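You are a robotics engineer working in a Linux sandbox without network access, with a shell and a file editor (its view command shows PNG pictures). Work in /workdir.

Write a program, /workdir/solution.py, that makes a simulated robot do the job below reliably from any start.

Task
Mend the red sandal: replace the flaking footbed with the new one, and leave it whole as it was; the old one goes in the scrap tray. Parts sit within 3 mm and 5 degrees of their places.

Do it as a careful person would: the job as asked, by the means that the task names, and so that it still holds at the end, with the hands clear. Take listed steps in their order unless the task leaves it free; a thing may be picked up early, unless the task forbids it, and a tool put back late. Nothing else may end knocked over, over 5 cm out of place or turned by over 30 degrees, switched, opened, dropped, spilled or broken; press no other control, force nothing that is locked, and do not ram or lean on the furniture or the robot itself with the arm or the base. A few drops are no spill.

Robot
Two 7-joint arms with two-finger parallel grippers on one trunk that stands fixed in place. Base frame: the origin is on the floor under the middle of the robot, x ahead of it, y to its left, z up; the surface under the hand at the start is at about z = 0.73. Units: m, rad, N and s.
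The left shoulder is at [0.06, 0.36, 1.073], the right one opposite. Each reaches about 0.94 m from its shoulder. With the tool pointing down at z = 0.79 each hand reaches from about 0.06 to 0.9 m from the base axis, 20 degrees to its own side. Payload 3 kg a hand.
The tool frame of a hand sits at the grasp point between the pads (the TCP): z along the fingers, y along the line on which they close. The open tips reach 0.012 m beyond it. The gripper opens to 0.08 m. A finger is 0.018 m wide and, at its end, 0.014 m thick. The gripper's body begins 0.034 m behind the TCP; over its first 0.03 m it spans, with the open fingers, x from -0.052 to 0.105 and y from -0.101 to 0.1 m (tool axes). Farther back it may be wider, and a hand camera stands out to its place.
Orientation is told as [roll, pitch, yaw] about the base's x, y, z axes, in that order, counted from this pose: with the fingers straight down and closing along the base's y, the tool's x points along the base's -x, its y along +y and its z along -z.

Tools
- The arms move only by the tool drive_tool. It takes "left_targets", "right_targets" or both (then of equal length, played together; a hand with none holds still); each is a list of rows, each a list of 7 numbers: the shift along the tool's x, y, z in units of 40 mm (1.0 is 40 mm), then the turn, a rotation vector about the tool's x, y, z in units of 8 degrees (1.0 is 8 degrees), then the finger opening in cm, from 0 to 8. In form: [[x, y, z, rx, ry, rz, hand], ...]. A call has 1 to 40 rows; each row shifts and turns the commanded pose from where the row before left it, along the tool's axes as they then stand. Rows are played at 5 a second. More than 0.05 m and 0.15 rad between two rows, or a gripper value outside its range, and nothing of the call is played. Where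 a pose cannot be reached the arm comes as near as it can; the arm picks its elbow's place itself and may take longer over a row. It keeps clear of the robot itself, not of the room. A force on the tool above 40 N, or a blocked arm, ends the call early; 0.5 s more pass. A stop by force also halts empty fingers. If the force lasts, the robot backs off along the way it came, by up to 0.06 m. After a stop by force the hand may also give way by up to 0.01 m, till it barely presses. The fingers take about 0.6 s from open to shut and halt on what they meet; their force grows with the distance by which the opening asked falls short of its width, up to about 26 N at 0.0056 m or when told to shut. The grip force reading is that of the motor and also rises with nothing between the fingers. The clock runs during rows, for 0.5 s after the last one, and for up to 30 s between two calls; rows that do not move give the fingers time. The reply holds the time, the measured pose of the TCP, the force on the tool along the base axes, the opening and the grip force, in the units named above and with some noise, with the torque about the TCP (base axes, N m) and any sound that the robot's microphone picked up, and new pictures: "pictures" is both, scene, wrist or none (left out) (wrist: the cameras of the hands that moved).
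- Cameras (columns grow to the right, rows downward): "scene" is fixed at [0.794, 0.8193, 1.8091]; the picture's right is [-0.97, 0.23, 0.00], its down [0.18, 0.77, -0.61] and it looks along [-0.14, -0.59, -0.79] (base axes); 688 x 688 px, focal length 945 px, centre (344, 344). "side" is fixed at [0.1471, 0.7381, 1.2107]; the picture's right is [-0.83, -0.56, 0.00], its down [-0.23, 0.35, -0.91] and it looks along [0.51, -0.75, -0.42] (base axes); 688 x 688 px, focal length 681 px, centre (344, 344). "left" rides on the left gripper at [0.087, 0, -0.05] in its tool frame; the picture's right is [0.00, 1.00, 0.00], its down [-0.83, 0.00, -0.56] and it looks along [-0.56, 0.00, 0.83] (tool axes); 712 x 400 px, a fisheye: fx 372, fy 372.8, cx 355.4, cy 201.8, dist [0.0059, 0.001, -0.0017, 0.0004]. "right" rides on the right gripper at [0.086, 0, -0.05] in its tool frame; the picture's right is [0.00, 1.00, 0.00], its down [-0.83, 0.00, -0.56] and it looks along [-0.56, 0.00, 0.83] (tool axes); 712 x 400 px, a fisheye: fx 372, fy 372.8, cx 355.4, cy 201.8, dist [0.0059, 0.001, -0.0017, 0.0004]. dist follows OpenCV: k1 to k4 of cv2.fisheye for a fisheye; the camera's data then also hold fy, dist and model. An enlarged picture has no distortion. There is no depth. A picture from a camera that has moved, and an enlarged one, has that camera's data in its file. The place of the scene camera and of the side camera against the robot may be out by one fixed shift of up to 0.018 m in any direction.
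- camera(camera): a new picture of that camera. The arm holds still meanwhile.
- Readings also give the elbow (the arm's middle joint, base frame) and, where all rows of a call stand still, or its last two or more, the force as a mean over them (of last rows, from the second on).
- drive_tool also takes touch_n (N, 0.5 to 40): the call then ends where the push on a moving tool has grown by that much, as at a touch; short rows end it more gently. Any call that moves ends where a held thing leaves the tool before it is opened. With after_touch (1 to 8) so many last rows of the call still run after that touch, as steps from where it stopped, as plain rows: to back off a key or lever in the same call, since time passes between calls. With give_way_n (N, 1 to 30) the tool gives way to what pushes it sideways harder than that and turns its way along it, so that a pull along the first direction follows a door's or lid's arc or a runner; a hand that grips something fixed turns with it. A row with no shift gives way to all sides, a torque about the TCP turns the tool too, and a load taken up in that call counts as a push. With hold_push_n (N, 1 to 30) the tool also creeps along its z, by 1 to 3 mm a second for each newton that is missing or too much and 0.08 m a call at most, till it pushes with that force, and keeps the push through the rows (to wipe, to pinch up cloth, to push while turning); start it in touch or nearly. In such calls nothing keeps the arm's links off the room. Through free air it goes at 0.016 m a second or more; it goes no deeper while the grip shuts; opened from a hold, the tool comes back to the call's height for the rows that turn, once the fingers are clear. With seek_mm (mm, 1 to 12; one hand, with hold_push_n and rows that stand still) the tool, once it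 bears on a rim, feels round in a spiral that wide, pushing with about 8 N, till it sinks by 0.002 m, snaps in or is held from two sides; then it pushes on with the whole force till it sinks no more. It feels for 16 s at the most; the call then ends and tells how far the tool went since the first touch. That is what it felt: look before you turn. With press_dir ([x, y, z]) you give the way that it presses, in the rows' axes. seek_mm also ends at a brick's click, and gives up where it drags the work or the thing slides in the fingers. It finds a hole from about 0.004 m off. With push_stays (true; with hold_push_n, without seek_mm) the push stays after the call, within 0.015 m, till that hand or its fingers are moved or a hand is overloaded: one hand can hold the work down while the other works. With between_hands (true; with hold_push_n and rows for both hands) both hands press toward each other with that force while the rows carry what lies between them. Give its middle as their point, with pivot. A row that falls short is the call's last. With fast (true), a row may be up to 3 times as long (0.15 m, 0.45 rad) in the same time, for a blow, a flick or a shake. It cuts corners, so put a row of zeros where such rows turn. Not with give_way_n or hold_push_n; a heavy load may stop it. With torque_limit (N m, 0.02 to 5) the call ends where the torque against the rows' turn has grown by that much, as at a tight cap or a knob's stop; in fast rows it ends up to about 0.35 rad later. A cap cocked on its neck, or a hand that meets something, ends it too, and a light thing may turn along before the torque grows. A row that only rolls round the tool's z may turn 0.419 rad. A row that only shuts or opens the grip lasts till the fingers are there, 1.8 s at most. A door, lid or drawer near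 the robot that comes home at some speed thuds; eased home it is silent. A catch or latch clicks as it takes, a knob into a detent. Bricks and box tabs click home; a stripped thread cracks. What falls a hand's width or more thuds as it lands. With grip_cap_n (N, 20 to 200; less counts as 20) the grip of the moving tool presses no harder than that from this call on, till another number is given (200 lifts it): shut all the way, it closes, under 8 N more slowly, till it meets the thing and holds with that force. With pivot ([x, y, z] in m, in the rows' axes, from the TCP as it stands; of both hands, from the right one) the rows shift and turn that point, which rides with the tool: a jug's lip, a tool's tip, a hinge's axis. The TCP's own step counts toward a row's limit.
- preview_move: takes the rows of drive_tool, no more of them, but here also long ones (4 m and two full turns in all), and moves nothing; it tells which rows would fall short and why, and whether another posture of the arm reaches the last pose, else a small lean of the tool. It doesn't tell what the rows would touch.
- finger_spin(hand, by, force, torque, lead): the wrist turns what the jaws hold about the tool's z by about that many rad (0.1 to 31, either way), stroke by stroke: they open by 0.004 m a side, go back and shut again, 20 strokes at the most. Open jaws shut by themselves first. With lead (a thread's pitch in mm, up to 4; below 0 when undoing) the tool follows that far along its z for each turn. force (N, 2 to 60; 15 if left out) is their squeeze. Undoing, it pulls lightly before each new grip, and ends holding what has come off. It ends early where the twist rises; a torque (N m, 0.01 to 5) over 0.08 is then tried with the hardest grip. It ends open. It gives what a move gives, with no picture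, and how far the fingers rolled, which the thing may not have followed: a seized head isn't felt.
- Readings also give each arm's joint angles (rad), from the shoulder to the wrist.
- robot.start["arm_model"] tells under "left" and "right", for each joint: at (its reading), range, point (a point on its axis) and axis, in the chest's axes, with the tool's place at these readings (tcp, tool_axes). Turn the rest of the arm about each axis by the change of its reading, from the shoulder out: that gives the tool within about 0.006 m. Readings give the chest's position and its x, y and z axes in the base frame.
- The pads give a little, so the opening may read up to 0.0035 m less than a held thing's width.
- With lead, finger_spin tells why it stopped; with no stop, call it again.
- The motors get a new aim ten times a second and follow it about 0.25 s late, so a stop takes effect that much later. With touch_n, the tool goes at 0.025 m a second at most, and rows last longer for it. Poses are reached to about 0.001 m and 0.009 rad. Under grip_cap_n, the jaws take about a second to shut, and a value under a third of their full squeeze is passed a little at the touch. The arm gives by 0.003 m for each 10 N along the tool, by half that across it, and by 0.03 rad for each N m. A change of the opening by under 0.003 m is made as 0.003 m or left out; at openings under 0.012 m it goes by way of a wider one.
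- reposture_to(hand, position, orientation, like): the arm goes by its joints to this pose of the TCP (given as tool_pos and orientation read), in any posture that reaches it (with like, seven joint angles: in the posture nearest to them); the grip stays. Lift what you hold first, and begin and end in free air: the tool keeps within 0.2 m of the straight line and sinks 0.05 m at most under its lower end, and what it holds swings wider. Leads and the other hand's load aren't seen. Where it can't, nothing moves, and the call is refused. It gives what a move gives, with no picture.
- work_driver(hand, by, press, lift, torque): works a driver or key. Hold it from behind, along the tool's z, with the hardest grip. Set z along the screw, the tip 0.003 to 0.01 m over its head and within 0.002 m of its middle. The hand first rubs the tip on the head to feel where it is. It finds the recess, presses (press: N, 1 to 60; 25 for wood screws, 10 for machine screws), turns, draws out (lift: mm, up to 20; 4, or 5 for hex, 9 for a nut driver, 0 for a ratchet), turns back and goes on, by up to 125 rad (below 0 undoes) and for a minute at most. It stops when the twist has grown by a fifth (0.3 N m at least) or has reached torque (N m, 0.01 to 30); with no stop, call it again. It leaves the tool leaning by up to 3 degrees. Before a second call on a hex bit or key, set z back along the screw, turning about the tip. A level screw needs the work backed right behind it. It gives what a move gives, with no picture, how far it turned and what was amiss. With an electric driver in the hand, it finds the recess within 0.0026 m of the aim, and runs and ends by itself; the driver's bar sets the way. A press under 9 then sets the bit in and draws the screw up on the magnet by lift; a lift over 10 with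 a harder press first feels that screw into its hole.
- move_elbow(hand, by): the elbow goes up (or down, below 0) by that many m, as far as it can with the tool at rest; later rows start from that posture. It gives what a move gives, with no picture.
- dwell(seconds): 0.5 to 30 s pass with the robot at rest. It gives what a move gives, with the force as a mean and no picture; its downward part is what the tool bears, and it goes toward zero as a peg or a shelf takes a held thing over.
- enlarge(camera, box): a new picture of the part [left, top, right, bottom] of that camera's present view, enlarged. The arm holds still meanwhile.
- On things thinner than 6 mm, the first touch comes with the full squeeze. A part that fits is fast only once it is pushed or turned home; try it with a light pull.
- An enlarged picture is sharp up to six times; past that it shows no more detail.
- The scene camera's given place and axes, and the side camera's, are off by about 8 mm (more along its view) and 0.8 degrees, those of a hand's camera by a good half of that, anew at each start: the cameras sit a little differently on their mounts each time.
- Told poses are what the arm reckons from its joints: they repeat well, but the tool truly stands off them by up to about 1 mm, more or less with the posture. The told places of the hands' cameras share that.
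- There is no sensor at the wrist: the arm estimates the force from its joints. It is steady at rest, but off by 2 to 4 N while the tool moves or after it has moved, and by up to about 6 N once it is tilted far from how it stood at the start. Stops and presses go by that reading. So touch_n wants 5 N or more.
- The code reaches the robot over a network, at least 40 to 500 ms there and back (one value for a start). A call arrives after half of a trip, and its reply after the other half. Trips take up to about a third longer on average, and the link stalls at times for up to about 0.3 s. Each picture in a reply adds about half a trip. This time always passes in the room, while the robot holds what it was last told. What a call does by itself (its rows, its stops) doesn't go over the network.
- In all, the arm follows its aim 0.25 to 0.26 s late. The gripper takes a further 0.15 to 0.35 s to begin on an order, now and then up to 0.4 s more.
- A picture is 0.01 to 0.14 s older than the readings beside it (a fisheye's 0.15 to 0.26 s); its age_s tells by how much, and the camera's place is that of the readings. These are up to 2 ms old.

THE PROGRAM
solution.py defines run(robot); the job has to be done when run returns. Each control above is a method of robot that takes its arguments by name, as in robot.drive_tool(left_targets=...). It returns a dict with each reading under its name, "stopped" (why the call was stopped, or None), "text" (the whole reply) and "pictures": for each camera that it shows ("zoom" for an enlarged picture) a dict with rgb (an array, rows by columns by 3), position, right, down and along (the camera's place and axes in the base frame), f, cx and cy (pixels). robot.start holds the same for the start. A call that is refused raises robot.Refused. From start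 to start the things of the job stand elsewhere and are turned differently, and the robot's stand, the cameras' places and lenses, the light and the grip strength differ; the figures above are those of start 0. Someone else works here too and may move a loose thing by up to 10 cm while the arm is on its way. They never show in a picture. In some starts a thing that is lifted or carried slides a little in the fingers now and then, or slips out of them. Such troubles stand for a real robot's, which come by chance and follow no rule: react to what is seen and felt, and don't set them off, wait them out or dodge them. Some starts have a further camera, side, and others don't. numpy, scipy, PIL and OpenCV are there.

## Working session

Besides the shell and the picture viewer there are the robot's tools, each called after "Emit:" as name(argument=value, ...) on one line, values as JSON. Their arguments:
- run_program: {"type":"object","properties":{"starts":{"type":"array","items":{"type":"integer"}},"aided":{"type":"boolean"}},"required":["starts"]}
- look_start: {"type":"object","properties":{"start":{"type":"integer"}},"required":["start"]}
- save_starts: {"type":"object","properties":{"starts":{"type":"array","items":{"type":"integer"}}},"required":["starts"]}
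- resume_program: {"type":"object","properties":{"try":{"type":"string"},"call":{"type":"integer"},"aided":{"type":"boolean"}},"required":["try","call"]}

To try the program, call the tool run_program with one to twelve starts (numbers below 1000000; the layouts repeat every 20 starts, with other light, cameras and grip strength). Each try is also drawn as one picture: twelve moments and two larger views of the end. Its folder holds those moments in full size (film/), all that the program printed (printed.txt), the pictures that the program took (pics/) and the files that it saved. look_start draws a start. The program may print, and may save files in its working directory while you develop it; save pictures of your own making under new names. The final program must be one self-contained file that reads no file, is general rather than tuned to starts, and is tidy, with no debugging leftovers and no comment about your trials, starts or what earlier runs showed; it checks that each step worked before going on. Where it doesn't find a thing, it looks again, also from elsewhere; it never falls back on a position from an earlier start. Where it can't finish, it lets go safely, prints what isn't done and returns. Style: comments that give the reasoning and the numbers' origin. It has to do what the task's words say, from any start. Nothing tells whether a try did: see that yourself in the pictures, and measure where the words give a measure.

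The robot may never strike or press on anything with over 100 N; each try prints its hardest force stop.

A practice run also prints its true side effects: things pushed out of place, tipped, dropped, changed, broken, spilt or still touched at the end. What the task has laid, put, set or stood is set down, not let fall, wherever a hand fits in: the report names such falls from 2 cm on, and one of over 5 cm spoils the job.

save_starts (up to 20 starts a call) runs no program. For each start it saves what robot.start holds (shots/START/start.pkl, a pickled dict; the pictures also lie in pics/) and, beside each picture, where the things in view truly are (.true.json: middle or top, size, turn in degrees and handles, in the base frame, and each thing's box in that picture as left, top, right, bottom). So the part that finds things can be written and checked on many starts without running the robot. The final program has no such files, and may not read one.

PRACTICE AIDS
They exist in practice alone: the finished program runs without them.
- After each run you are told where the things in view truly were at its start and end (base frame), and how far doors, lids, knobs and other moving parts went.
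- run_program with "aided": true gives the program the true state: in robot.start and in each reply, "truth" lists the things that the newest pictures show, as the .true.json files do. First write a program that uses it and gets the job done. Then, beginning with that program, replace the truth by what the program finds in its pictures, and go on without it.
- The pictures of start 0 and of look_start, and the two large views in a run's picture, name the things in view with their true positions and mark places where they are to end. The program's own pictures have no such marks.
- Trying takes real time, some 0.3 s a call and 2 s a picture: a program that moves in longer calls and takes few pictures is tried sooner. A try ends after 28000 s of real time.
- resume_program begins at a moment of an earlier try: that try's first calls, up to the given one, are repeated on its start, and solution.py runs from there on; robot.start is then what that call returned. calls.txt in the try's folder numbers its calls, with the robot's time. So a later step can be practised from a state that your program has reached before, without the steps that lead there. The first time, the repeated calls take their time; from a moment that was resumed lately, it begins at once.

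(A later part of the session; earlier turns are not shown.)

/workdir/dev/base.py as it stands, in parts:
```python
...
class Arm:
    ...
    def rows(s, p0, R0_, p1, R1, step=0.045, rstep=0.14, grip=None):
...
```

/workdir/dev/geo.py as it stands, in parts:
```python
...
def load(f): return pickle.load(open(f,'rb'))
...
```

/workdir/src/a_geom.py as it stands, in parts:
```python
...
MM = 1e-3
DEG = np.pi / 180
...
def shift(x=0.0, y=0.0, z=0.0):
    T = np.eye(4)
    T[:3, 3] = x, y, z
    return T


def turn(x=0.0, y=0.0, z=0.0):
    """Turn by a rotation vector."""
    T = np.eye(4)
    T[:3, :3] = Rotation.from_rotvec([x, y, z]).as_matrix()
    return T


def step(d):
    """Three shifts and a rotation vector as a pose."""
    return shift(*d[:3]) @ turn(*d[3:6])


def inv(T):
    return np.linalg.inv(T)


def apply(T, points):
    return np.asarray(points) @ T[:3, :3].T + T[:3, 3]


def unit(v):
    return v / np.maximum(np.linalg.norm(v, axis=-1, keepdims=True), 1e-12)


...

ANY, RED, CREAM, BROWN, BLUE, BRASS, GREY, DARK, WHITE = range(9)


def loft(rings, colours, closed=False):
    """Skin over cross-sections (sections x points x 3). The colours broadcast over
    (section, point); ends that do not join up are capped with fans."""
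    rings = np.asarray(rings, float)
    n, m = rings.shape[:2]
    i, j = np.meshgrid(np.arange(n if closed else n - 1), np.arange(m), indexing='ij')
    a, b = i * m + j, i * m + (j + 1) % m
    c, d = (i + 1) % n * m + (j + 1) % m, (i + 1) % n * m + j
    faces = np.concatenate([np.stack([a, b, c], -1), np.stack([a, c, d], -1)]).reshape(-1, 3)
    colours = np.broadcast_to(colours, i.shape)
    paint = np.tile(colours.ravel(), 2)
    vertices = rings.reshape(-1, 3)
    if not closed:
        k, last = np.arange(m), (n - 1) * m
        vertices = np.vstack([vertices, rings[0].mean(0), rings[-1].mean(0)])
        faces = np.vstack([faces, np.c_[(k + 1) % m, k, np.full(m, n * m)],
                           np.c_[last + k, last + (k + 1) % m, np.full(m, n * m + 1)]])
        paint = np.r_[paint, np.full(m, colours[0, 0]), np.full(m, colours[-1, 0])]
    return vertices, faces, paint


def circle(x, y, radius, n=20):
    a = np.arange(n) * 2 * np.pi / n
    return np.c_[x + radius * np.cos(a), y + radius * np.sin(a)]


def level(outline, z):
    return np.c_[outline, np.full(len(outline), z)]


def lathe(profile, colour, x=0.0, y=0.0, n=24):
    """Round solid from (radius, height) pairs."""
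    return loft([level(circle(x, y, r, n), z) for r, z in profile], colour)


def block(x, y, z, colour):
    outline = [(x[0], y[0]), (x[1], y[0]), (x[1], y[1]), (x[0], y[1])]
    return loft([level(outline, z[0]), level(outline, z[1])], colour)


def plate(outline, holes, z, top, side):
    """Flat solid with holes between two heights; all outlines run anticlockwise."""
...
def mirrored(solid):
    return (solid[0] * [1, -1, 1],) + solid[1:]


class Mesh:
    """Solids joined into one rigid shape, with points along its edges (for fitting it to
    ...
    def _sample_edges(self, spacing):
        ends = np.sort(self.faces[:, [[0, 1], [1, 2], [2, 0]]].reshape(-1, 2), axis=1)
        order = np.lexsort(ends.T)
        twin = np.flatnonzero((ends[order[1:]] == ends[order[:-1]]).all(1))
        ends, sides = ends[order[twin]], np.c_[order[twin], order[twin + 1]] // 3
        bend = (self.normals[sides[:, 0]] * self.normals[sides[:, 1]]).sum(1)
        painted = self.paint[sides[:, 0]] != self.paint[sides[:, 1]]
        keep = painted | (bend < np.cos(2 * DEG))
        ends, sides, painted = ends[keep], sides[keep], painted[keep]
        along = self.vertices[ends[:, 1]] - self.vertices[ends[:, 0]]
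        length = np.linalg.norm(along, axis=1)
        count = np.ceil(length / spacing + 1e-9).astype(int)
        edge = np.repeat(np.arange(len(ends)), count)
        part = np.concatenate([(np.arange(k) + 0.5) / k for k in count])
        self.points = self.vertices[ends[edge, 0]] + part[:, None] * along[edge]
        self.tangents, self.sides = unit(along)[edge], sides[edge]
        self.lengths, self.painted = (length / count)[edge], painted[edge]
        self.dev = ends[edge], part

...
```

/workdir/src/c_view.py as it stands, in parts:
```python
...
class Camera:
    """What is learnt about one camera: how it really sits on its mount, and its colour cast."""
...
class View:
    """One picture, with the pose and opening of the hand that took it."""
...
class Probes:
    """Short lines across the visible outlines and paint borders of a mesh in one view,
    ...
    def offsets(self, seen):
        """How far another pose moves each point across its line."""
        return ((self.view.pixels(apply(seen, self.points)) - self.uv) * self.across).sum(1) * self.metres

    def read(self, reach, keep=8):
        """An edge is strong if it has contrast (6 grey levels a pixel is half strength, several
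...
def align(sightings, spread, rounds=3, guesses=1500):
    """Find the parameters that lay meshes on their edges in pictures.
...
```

```bash
cd /workdir; cat > dev/models0.py <<'EOF'
import sys; sys.path.insert(0,'/workdir/dev')
exec(open('/workdir/src/a_geom.py').read()); exec(open('/workdir/src/c_view.py').read())
import pickle,glob
from PIL import Image
P=np.load('/workdir/dev/fb_outline.npy')*1000
P=P[~((P[:,0]>109)&(P[:,1]>24.0))]
m=(P[:,0]>60)&(P[:,1]<-52); d=P[m]-[55,-58]; P[m]=np.where((d[:,1]<0)[:,None],[55,-58]+10.45*unit(d),np.c_[np.full(len(d),65.45),P[m,1]])
from scipy.ndimage import gaussian_filter1d
OUT=cv2.approxPolyDP(gaussian_filter1d(P,1.5,axis=0,mode='wrap').astype(np.float32),0.3,True)[:,0].astype(float)
POSTS=[(55,58),(55,-58),(-60,49),(-60,-49)]
def dense(o,most=6):
    nxt=np.roll(o,-1,0)
    return np.vstack([np.linspace(a,b,int(np.ceil(np.linalg.norm(b-a)/most)),endpoint=False) for a,b in zip(o,nxt)])
def tab(x,y,y0,x0,x1,r,hole,t):
    a=np.linspace(0.12,np.pi-0.12,13)
    side=np.c_[x+r*np.cos(a),y+r*np.sin(a)]
    o=np.vstack([np.linspace((x0,y0),(x1,y0),4),np.linspace((x1,y0),side[0],4)[1:-1],side,np.linspace(side[-1],(x0,y0),4)[1:-1]])
    return plate(o,[circle(x,y,hole,14)],(0,t),RED,RED)
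def band(path,normal,side,lo,hi,wall,closed=False):
    pass
def toe(a=46,h=41,n=2.5,m=2.5,w0=15,w1=19,q=1,s=6.5,wall=3,y0=44,x0=15,r=10.5,hole=3.5,t=3,zb=0):
    u=np.linspace(0,np.pi,33); u=u-0.35*np.sin(4*u)/4*2
    y=a*np.sign(np.cos(u))*abs(np.cos(u))**(2/n); z=h*abs(np.sin(u))**(2/m)
    T=unit(np.gradient(np.c_[y,z],axis=0)); N=np.c_[T[:,1],-T[:,0]]
    w=w0+(w1-w0)*(z/h)**q
    yi,zi=y-wall*N[:,0],np.maximum(z-wall*N[:,1],0)
    S=np.full_like(w,s)
    rings=np.stack([np.c_[x,yy,zz] for x,yy,zz in [(-w,y,z),(-S,y,z),(S,y,z),(w,y,z),(w,yi,zi),(-w,yi,zi)]],1)
    tb=tab(0,58,y0,-x0,x0,r,hole,t)
    return [loft(rings,[RED,WHITE,RED,RED,DARK,RED]),tb,mirrored(tb)]
def wallband(path,z0,z1,wall,closed=False):
    T=unit(np.roll(path,-1,0)-np.roll(path,1,0) if closed else np.gradient(path,axis=0))
    inner=path-wall*np.c_[T[:,1],-T[:,0]]
    return loft(np.stack([level(path,z0),level(path,z1),level(inner,z1),level(inner,z0)],1),[RED,RED,DARK,RED],closed)
def ankle(rx=0,ra=42.5,rb=32.5,z0=50,z1=64,wall=2.5,cx=-10,ca=32,cb=32.5,ch=22,cf=33,cw=2.5,p0=-3,p1=11,py=32.5,y0=31,x0=1,x1=33,r=10.5,hole=3.5,t=3,bx=17,by=36,bz=57):
    u=np.arange(40)*2*np.pi/40
    ring=wallband(np.c_[rx+ra*np.cos(u),rb*np.sin(u)],z0,z1,wall,True)
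    u=np.linspace(np.pi/2,1.5*np.pi,21)
    cup=wallband(np.vstack([[(cf,cb),(cx+4,cb)],np.c_[cx+ca*np.cos(u),cb*np.sin(u)],[(cx+4,-cb),(cf,-cb)]]),0,ch,cw)
    pil=wallband(np.array([(p1,py),(p0,py)]),ch-2,z0+2,wall)
    tb=tab(18,49,y0,x0,x1,r,hole,t)
    return [ring,cup,pil,mirrored(pil),tb,mirrored(tb)]
def footbed(top=CREAM,hole=3.45,heel=8.7,t=5,hx=-90):
    v,f,c=plate(dense(OUT),[circle(x,y,hole,14) for x,y in POSTS]+[circle(hx,0,heel)],(0,t),top,ANY)
    return [(v,f,c)]
def cap(r=7,h1=8,r2=6.3,h2=10.3,r3=4,h3=11.6,h=12):
    return [lathe([(r,0),(r,h1),(r2,h2),(r3,h3),(0.5,h)],BRASS)]
def pad(r=18,h0=5,h1=13,r2=16,h2=14.5,rs=8,h=15):
    return [lathe([(rs,0),(rs,h0),(r,h0),(r,h1),(r2,h2),(1,h)],BLUE,n=32)]
def post(x=0,y=0,r=2.75,h1=11,r2=1.5,h=15):
    return [lathe([(r,0),(r,h1),(r2,h)],BRASS,x,y,12)]
def finger(w=9,z0=-9,tip=12,rr=7,t=9.5,t2=14,wb=9,zb=-9):
    u=np.linspace(0,np.pi/2,5)
    def prof(w,z0):
        side=np.vstack([[(w,z0)],np.c_[w-rr+rr*np.cos(u),tip-rr+rr*np.sin(u)]])
        return np.vstack([side,side[::-1]*[-1,1]])
    p=prof(w,z0)
    return [loft([np.c_[p[:,0],np.full(len(p),y),p[:,1]] for y in (0,t,t2)],[[DARK],[WHITE]])]
NOC=np.zeros((0,3,3))
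CAM=Camera(); CAM.mount=step(np.load('/workdir/dev/cal0L.npy'))
def loadv(f,cam=CAM):
    d=pickle.load(open(f,'rb')); T=np.eye(4); T[:3,:3]=d['R']; T[:3,3]=d['p']
    return View(d['c'],cam,T,d['gap'])
def draw(view,items,sc=1.5):
    im=cv2.resize(view.rgb.astype(np.uint8),None,fx=sc,fy=sc,interpolation=cv2.INTER_CUBIC)
    for mesh,T in items:
        cov=[apply(inv(view.pose)@T2,m2.vertices)[m2.faces] for m2,T2 in items if T2 is not T]
        p=Probes(view,mesh,inv(view.pose)@T,np.concatenate([NOC]+cov),most=3000)
        if len(p.uv)==0: continue
        pl,stn=p.read(0.001)
        ok=(stn*np.exp(-0.5*(pl/(1.5*np.hypot(0.7*p.metres,0.00025))[:,None])**2)).max(1)
        for (u,v),k in zip(p.uv,ok):
            cv2.circle(im,(int(((u+.5)*sc-.5)*16),int(((v+.5)*sc-.5)*16)),18,(0,255,255) if k>0.3 else (255,255,0),-1,cv2.LINE_AA,4)
    return im
def sheet(ims,cols,f='/tmp/m.png',w=None):
    if w: ims=[cv2.resize(i,(w,int(i.shape[0]*w/i.shape[1])),interpolation=cv2.INTER_AREA) for i in ims]
    H=max(i.shape[0] for i in ims); W=max(i.shape[1] for i in ims); rows=-(-len(ims)//cols)
    o=np.zeros((H*rows,W*cols,3),np.uint8)
    for k,i in enumerate(ims): o[k//cols*H:k//cols*H+i.shape[0],k%cols*W:k%cols*W+i.shape[1]]=i
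    Image.fromarray(o).save(f)
def fitpose(mesh,T,views,sp,**kw):
    x,s=align([(v,mesh,lambda d,v=v:inv(v.pose)@T@step(d),NOC) for v in views],sp,**kw)
    return T@step(x),s
def shapefit(fn,names,groups,iters=6,spacing=1.0,sig=2.0,start=None,psig=(2,2,1,.3,.3,2)):
    """groups: list of [T, views]"""
    import inspect
    par={k:v.default for k,v in inspect.signature(fn).parameters.items()}; par.update(start or {}); p0=dict(par)
    ps=np.array(psig)*[MM,MM,MM,DEG,DEG,DEG]
    for it in range(iters):
        mesh=Mesh(fn(**par),spacing); ends,part=mesh.dev; rows=[];PL=[];ST=[];W=[];B=[]
        dV=[]
        for k in names:
            V=np.vstack([s[0] for s in fn(**{**par,k:par[k]+0.01})])*MM-mesh.vertices
            dV.append((V[ends[:,0]]*(1-part[:,None])+V[ends[:,1]]*part[:,None])/0.01)
        n=len(names)+6*len(groups)
        for g,(T,views) in enumerate(groups):
            for v in views:
                seen=inv(v.pose)@T; p=Probes(v,mesh,seen,NOC,most=2000); J=np.zeros((len(p.uv),n)); pts=p.points
                for j in range(6): J[:,len(names)+6*g+j]=p.offsets(seen@step(np.eye(6)[j]*ps*0.01))/0.01
                for j in range(len(names)):
                    p.points=pts+0.01*dV[j][p.index]; J[:,j]=p.offsets(seen)/0.01*sig
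                p.points=pts
                pl,stn=p.read(0.004); rows.append(J);PL.append(pl);ST.append(stn);W.append(p.weight);B.append(np.hypot(0.7*p.metres,0.00015))
        J,PL,ST,W,B=np.vstack(rows),np.vstack(PL),np.vstack(ST),np.concatenate(W),np.concatenate(B)
        d=np.zeros(n); x=np.r_[[(par[k]-p0[k])/sig for k in names],np.zeros(6*len(groups))]
        for width in 0.0012*0.6**it*np.r_[0.8**np.arange(8)]:
            wide=np.hypot(B,width); sh=ST*np.exp(-0.5*((PL-(J@d)[:,None])/(1.5*wide[:,None]))**2); tot=sh.sum(1)
            tr=W/0.004*tot/(tot+0.2)/wide**2; aim=(sh*PL).sum(1)/np.maximum(tot,1e-9)
            d=np.linalg.solve((J.T*tr)@J+np.eye(n),J.T@(tr*aim)-x)
        for j,k in enumerate(names): par[k]+=d[j]*sig
        for g in range(len(groups)): groups[g][0]=groups[g][0]@step(d[len(names)+6*g:][:6]*ps)
    print('support %.2f'%(W@sh.max(1)/W.sum()),', '.join('%s=%.2f'%(k,par[k]) for k in names))
    for T,_ in groups: print('  ',np.round(T[:3,3]*1000,2),np.round(Rotation.from_matrix(T[:3,:3]).as_euler('xyz',degrees=True),2))
    return par
def V(run,*ids): return [loadv(glob.glob('/workdir/runs/%s_start0/v_%03d_*'%(run,i))[0]) for i in ids]
EOF
cat > /tmp/a.py <<'EOF'
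exec(open('dev/models0.py').read())
import time
print(len(OUT))
vs=V('008',3,4,5,6,7,8)
m=Mesh(ankle(),1.5); t=time.time()
T,s=fitpose(m,shift(0.405,0.339,0.7292),vs,[.004,.004,.001,.01,.01,.05]); print(s,time.time()-t,T[:3,3])
g=[[T,vs]]
par=shapefit(ankle,'rx ra rb z0 z1 wall cx ca cb ch cf cw p0 p1 py x0 x1 r hole t'.split(),g,iters=8)
m=Mesh(ankle(**par),1.5)
sheet([draw(v,[(m,g[0][0])],1) for v in vs],3,w=600)
EOF
python3 /tmp/a.py
```

```text
110
0.4468198396670512 1.3923563957214355 [0.40560734 0.34069528 0.72927574]
support 0.70 rx=0.98, ra=41.17, rb=31.20, z0=52.19, z1=64.10, wall=1.94, cx=-7.43, ca=33.94, cb=32.17, ch=23.82, cf=31.77, cw=1.64, p0=-4.38, p1=9.39, py=32.54, x0=3.01, x1=33.04, r=10.44, hole=3.62, t=3.19
   [405.51 340.83 729.4 ] [-0.03 -0.13  0.55]
```

View /tmp/m.png

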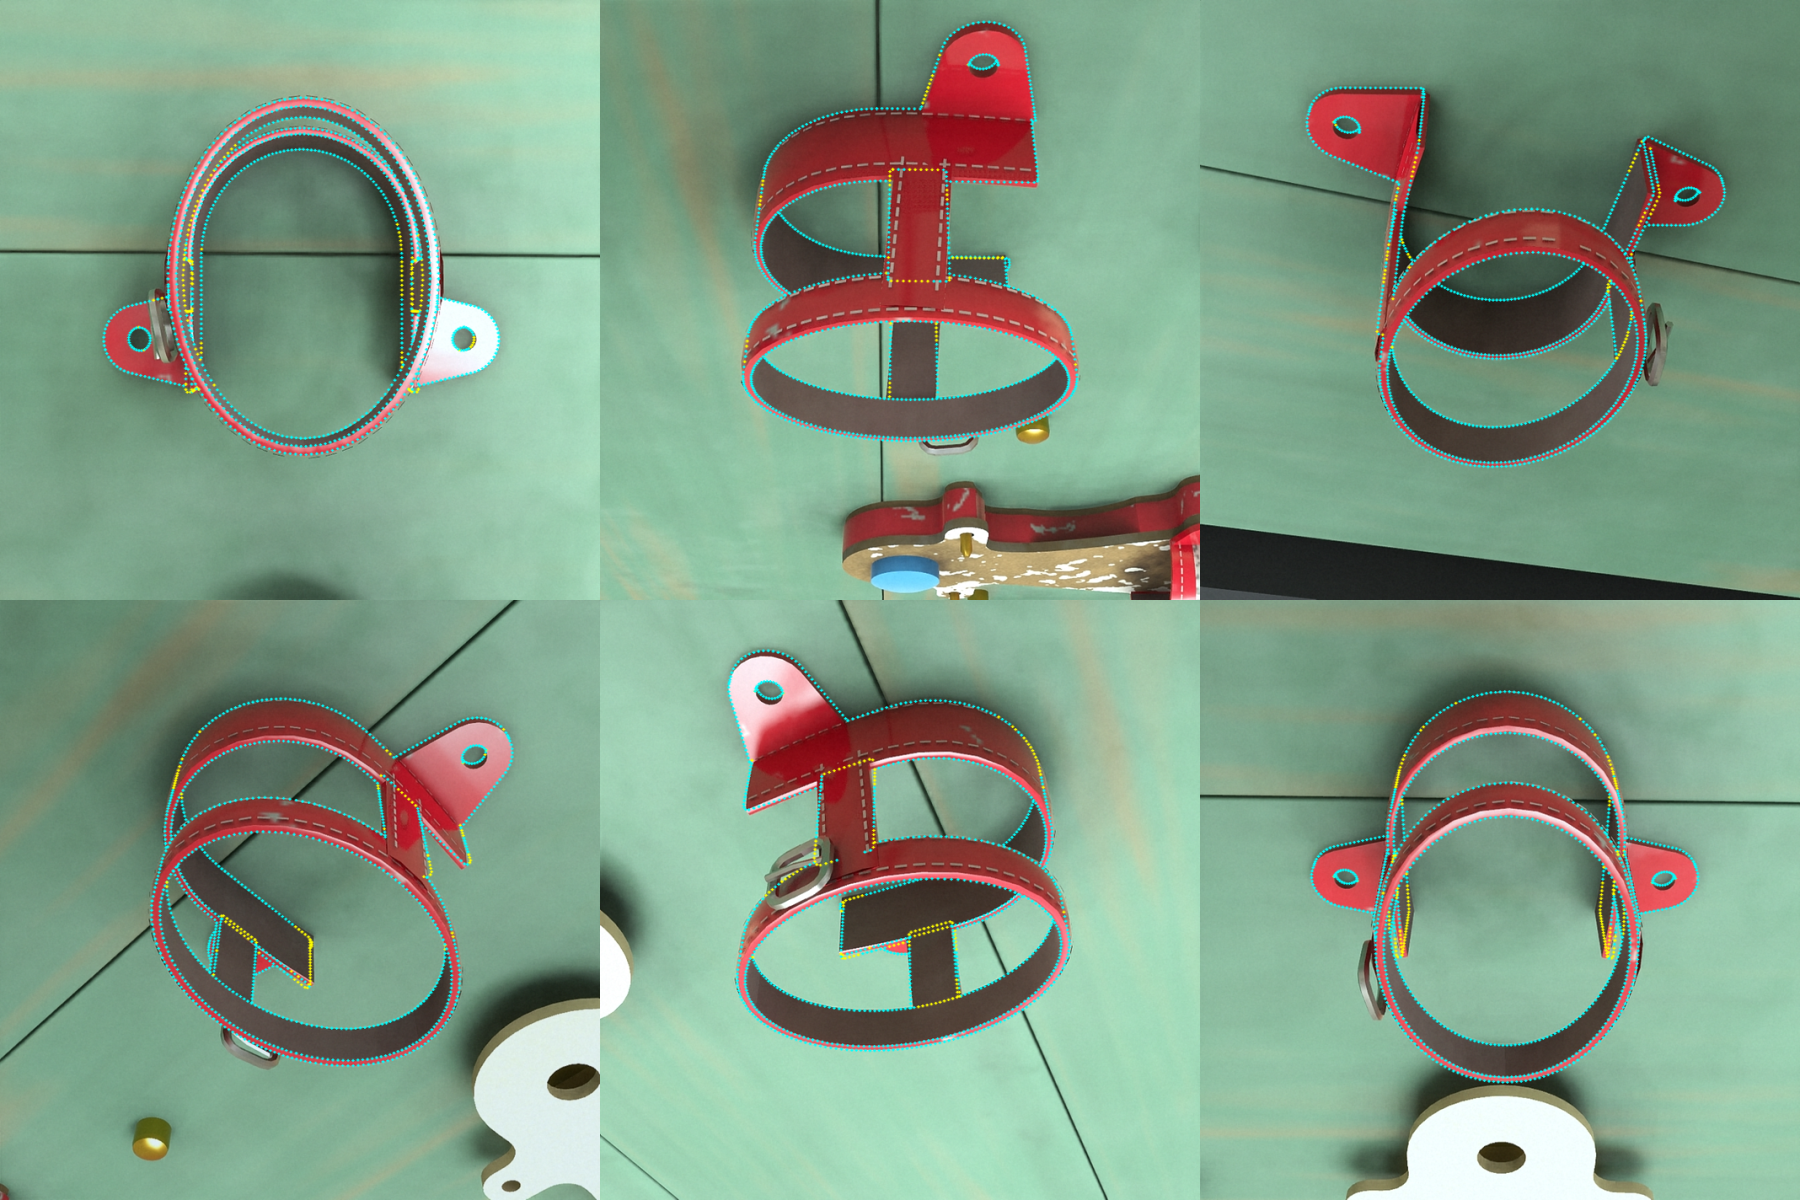

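```bash
cd /workdir; python3 - <<'EOF'
import re
s=open('src/a_geom.py').read()
s=s.replace("ANY, RED, CREAM, BROWN, BLUE, BRASS, GREY, DARK, WHITE = range(9)","# Paints. BLANK faces take up room and hide things, but their edges are not looked for.\nANY, RED, CREAM, BROWN, BLUE, BRASS, GREY, DARK, WHITE, BLANK = range(10)")
s=s.replace("def loft(rings, colours, closed=False):","def loft(rings, colours, closed=False, ends=None):")
s=s.replace("paint = np.r_[paint, np.full(m, colours[0, 0]), np.full(m, colours[-1, 0])]","paint = np.r_[paint, np.repeat(ends or colours[[0, -1], 0], m)]")
s=s.replace("keep = painted | (bend < np.cos(2 * DEG))","keep = (painted | (bend < np.cos(2 * DEG))) & (self.paint[sides] != BLANK).all(1)")
open('src/a_geom.py','w').write(s)
s=open('dev/models0.py').read()
a=s.index('def ankle('); b=s.index('def footbed')
s=s[:a]+'''def ankle(rx=1,ra=41.2,rb=31.2,z0=52.2,z1=64.1,wall=2,cx=-7.4,ca=34,cb=32.2,ch=23.8,cf=31.8,cfy=30,cn=2.2,p0=-4.4,p1=9.4,p2=-4.4,py=31,py2=31,y0=31,x0=3,x1=33,r=10.5,hole=3.6,t=3.1):
    u=np.arange(36)*2*np.pi/36
    ring=wallband(np.c_[rx+ra*np.cos(u),rb*np.sin(u)],z0,z1,wall,True)
    u=np.linspace(np.pi/2,1.5*np.pi,19)
    cup=wallband(np.vstack([[(cf,cfy),(cx+5,cb)],np.c_[cx-ca*abs(np.cos(u))**(2/cn),cb*np.sign(np.sin(u))*abs(np.sin(u))**(2/cn)],[(cx+5,-cb),(cf,-cfy)]]),0,ch,wall)
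    pil=loft([level([(x,y),(x+p1-p0,y),(x+p1-p0,y-wall),(x,y-wall)],z) for x,y,z in [(p0,py,ch),(p2,py2,z0)]],[RED,RED,DARK,RED],ends=(BLANK,BLANK))
    tb=tab(18,49,y0,x0,x1,r,hole,t)
    return [ring,cup,pil,mirrored(pil),tb,mirrored(tb),block((7,26),(-36,-30),(49,67),BLANK)]
'''+s[b:]
open('dev/models0.py','w').write(s)
EOF
cat > /tmp/a.py <<'EOF'
exec(open('dev/models0.py').read())
vs=V('008',3,4,5,6,7,8)
g=[[shift(0.4055,0.3408,0.7294)@turn(0,0,.01),vs]]
par=shapefit(ankle,'rx ra rb z0 z1 wall cx ca cb ch cf cfy cn p0 p1 p2 py py2 x0 x1 r hole t'.split(),g,iters=8)
m=Mesh(ankle(**par),1.5)
ims=[draw(v,[(m,g[0][0])],1) for v in vs[:5]]
vs=V('008',11,12,13,14)
m=Mesh(toe(),1.5)
T,s=fitpose(m,shift(0.599,0.541,0.7292),vs,[.004,.004,.001,.01,.01,.05]); print(s,T[:3,3])
g=[[T,vs]]
par=shapefit(toe,'a h n m w0 w1 q s wall x0 r hole t'.split(),g,iters=8)
m=Mesh(toe(**par),1.5)
ims+=[draw(v,[(m,g[0][0])],1) for v in vs]
sheet(ims,3,w=600)
EOF
python3 /tmp/a.py
```

```text
support 0.76 rx=1.01, ra=41.15, rb=31.18, z0=51.91, z1=63.86, wall=1.89, cx=-4.12, ca=37.39, cb=32.95, ch=23.56, cf=32.00, cfy=30.90, cn=2.05, p0=-3.42, p1=10.63, p2=-5.42, py=32.87, py2=32.08, x0=2.85, x1=33.12, r=10.51, hole=3.53, t=2.75
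   [405.51 340.83 729.65] [-0.03 -0.16  0.54]
0.6552948511867572 [0.59947743 0.54241177 0.72998115]
support 0.64 a=44.97, h=40.61, n=3.00, m=2.36, w0=14.68, w1=18.98, q=1.07, s=6.36, wall=2.20, x0=14.76, r=10.43, hole=3.59, t=3.00
   [599.55 542.44 729.96] [0.09 0.22 0.89]
```

View /tmp/m.png

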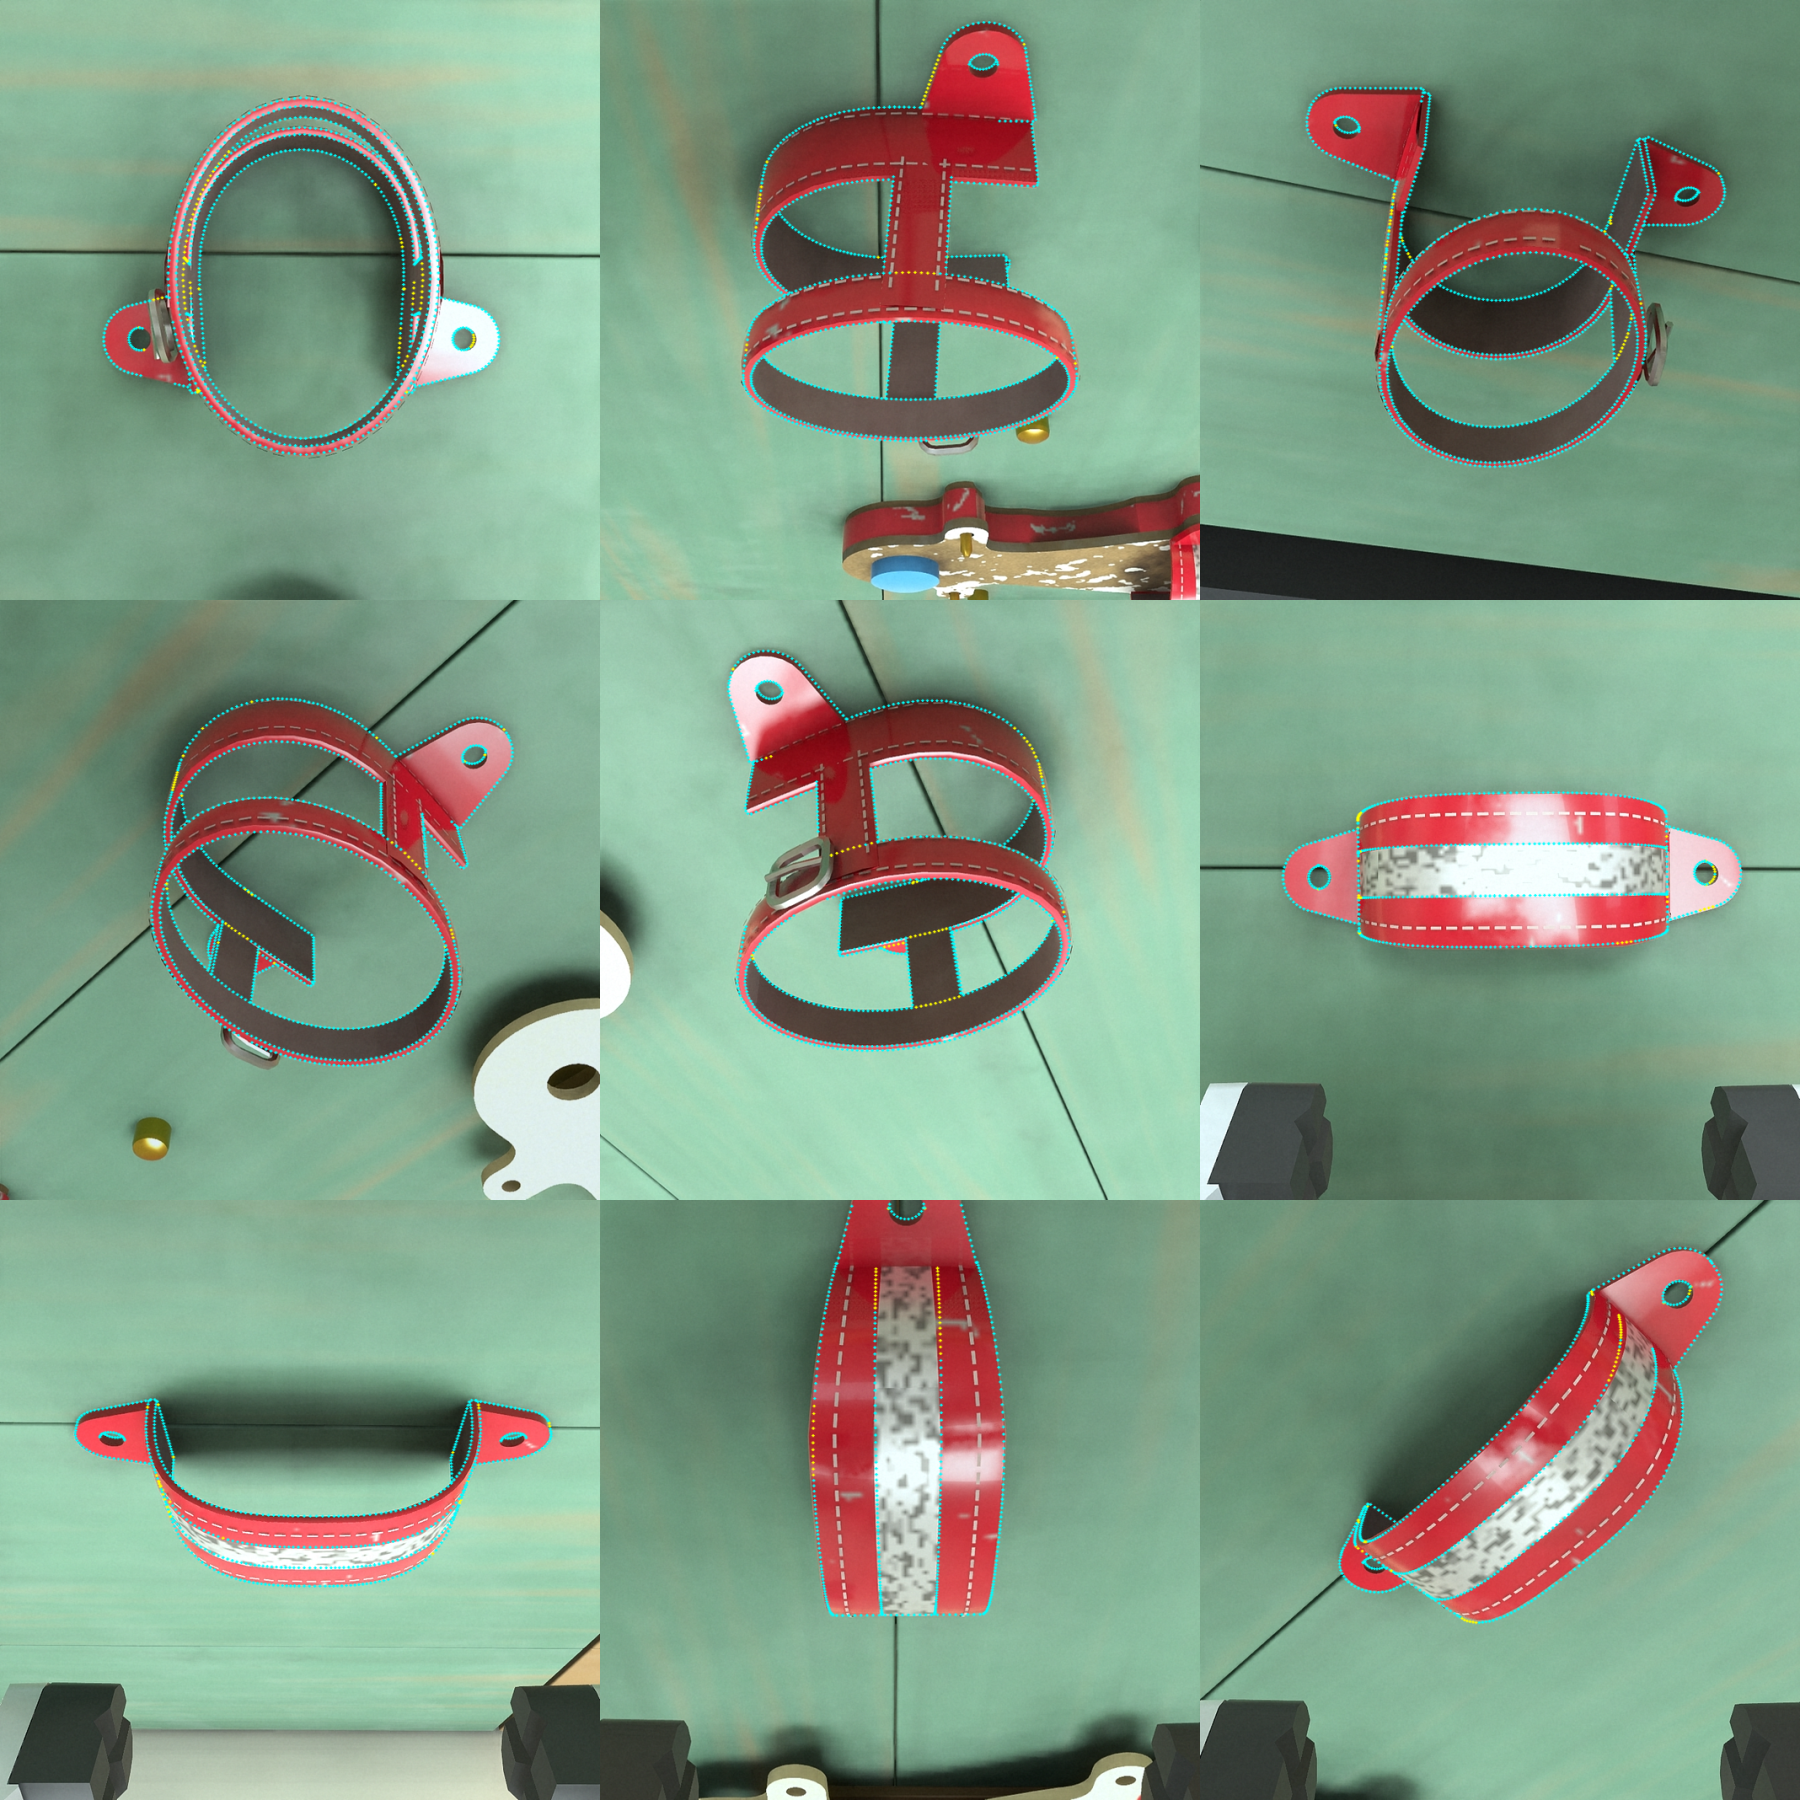

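```bash
cd /workdir; sed -i 's/S=np.full_like(w,s)/S=w*s\/19/; s/def toe(a=46,h=41,n=2.5,m=2.5,w0=15,w1=19,q=1,s=6.5,wall=3,y0=44,x0=15,r=10.5,hole=3.5,t=3,zb=0)/def toe(a=45,h=40.8,n=3,m=2.4,w0=14.7,w1=19,q=1,s=6.4,wall=2.2,y0=44,x0=14.8,r=10.5,hole=3.55,t=3,zb=0)/' dev/models0.py
cat > /tmp/a.py <<'EOF'
exec(open('dev/models0.py').read())
ims=[]
def show(fn,par,g,sc=1):
    m=Mesh(fn(**par),0.7)
    for T,vs in g: ims.extend(draw(v,[(m,T)],sc) for v in vs)
def init(fn,T,vs,sp=(.003,.003,.001,.01,.01,.03)):
    T,s=fitpose(Mesh(fn(),1.0),T,vs,sp); print(round(s,2)); return [T,vs]
g=[init(toe,shift(0.5995,0.5424,0.7296)@turn(0,0,.015),V('008',11,12,13,14)),init(toe,shift(0.5545,0.072,0.7532+0.031),V('008',10))]
par=shapefit(toe,'a h n m w0 w1 q s wall x0 r hole t'.split(),g,iters=8)
show(toe,par,g[1:])
g=[init(ankle,shift(0.4055,0.3408,0.7294)@turn(0,0,.01),V('008',3,4,5,6,7,8)),init(ankle,shift(0.4215,0.073,0.7532+0.031),V('008',2))]
par=shapefit(ankle,'rx ra rb z0 z1 wall cx ca cb ch cf cfy cn p0 p1 p2 py py2 x0 x1 r hole t'.split(),g,iters=8,start=dict(cx=-4.1,ca=37.4,cb=33,cfy=31,cn=2.05,p0=-3.4,p1=10.6,p2=-5.4,py=32.9,py2=32,x0=2))
show(ankle,par,g[1:])
g=[init(cap,shift(0.574,0.2105,0.7294),V('008',29,30))]
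for i in (0,3):
    v=V('009',i); g.append(init(cap,shift(*apply(v[0].tool,[0,0,0.012]))@shift(0,0,-0.005),v,(.002,.001,.002,.03,.03,.001)))
par=shapefit(cap,'r h1 r2 h2 r3 h3 h'.split(),g,iters=8,spacing=0.5,sig=0.7,psig=(2,2,.3,1,1,.1)); show(cap,par,g[:2])
g=[init(pad,shift(0.500,0.461,0.7294),V('008',18,19)),init(pad,shift(0.409,0.073,0.7484),V('008',15))]
par=shapefit(pad,'r h0 h1 r2 h2 rs h'.split(),g,iters=8,spacing=0.5,psig=(2,2,.3,.3,.3,.1)); show(pad,par,g)
g=[init(post,shift(0.5545,0.133,0.7484),V('008',28),(.002,.002,.0003,.001,.001,.001))]
par=shapefit(post,'r h1 r2 h'.split(),g,iters=8,spacing=0.5,psig=(2,2,.3,.1,.1,.1)); show(post,par,g)
sheet(ims,3,w=600)
EOF
python3 /tmp/a.py
```

```text
0.75
0.81
support 0.68 a=45.00, h=40.54, n=3.05, m=2.35, w0=14.59, w1=18.97, q=1.02, s=6.51, wall=2.23, x0=14.77, r=10.42, hole=3.58, t=3.01
   [599.53 542.46 729.98] [0.1  0.26 0.92]
   [554.06  73.66 785.99] [0.8  0.27 0.61]
0.68
0.64
support 0.77 rx=1.01, ra=41.15, rb=31.19, z0=51.92, z1=63.86, wall=1.89, cx=-3.90, ca=37.61, cb=32.97, ch=23.56, cf=32.00, cfy=30.90, cn=2.06, p0=-3.42, p1=10.63, p2=-5.42, py=32.92, py2=32.03, x0=2.83, x1=33.12, r=10.51, hole=3.52, t=2.74
   [405.5  340.83 729.65] [-0.03 -0.16  0.54]
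   [421.43  71.76 785.25] [-0.18 -0.05  0.57]
0.55
0.53
0.51
support 0.56 r=6.85, h1=7.92, r2=6.70, h2=9.71, r3=3.58, h3=10.76, h=10.95
   [574.58 211.41 730.25] [-0.79  0.88  0.08]
   [574.6  207.76 787.52] [ 3.13  0.02 -0.  ]
   [460.43 198.36 787.74] [ 3.47  0.34 -0.  ]
0.63
0.64
support 0.63 r=17.94, h0=5.11, h1=13.37, r2=15.93, h2=14.24, rs=8.00, h=15.00
   [502.02 460.88 729.27] [ 0.48 -0.12 -0.21]
   [410.09  72.15 748.72] [ 0.32  0.03 -0.37]
0.59
support 0.62 r=2.81, h1=12.59, r2=1.46, h=15.47
   [554.82 132.07 748.49] [ 0.  0. -0.]
```

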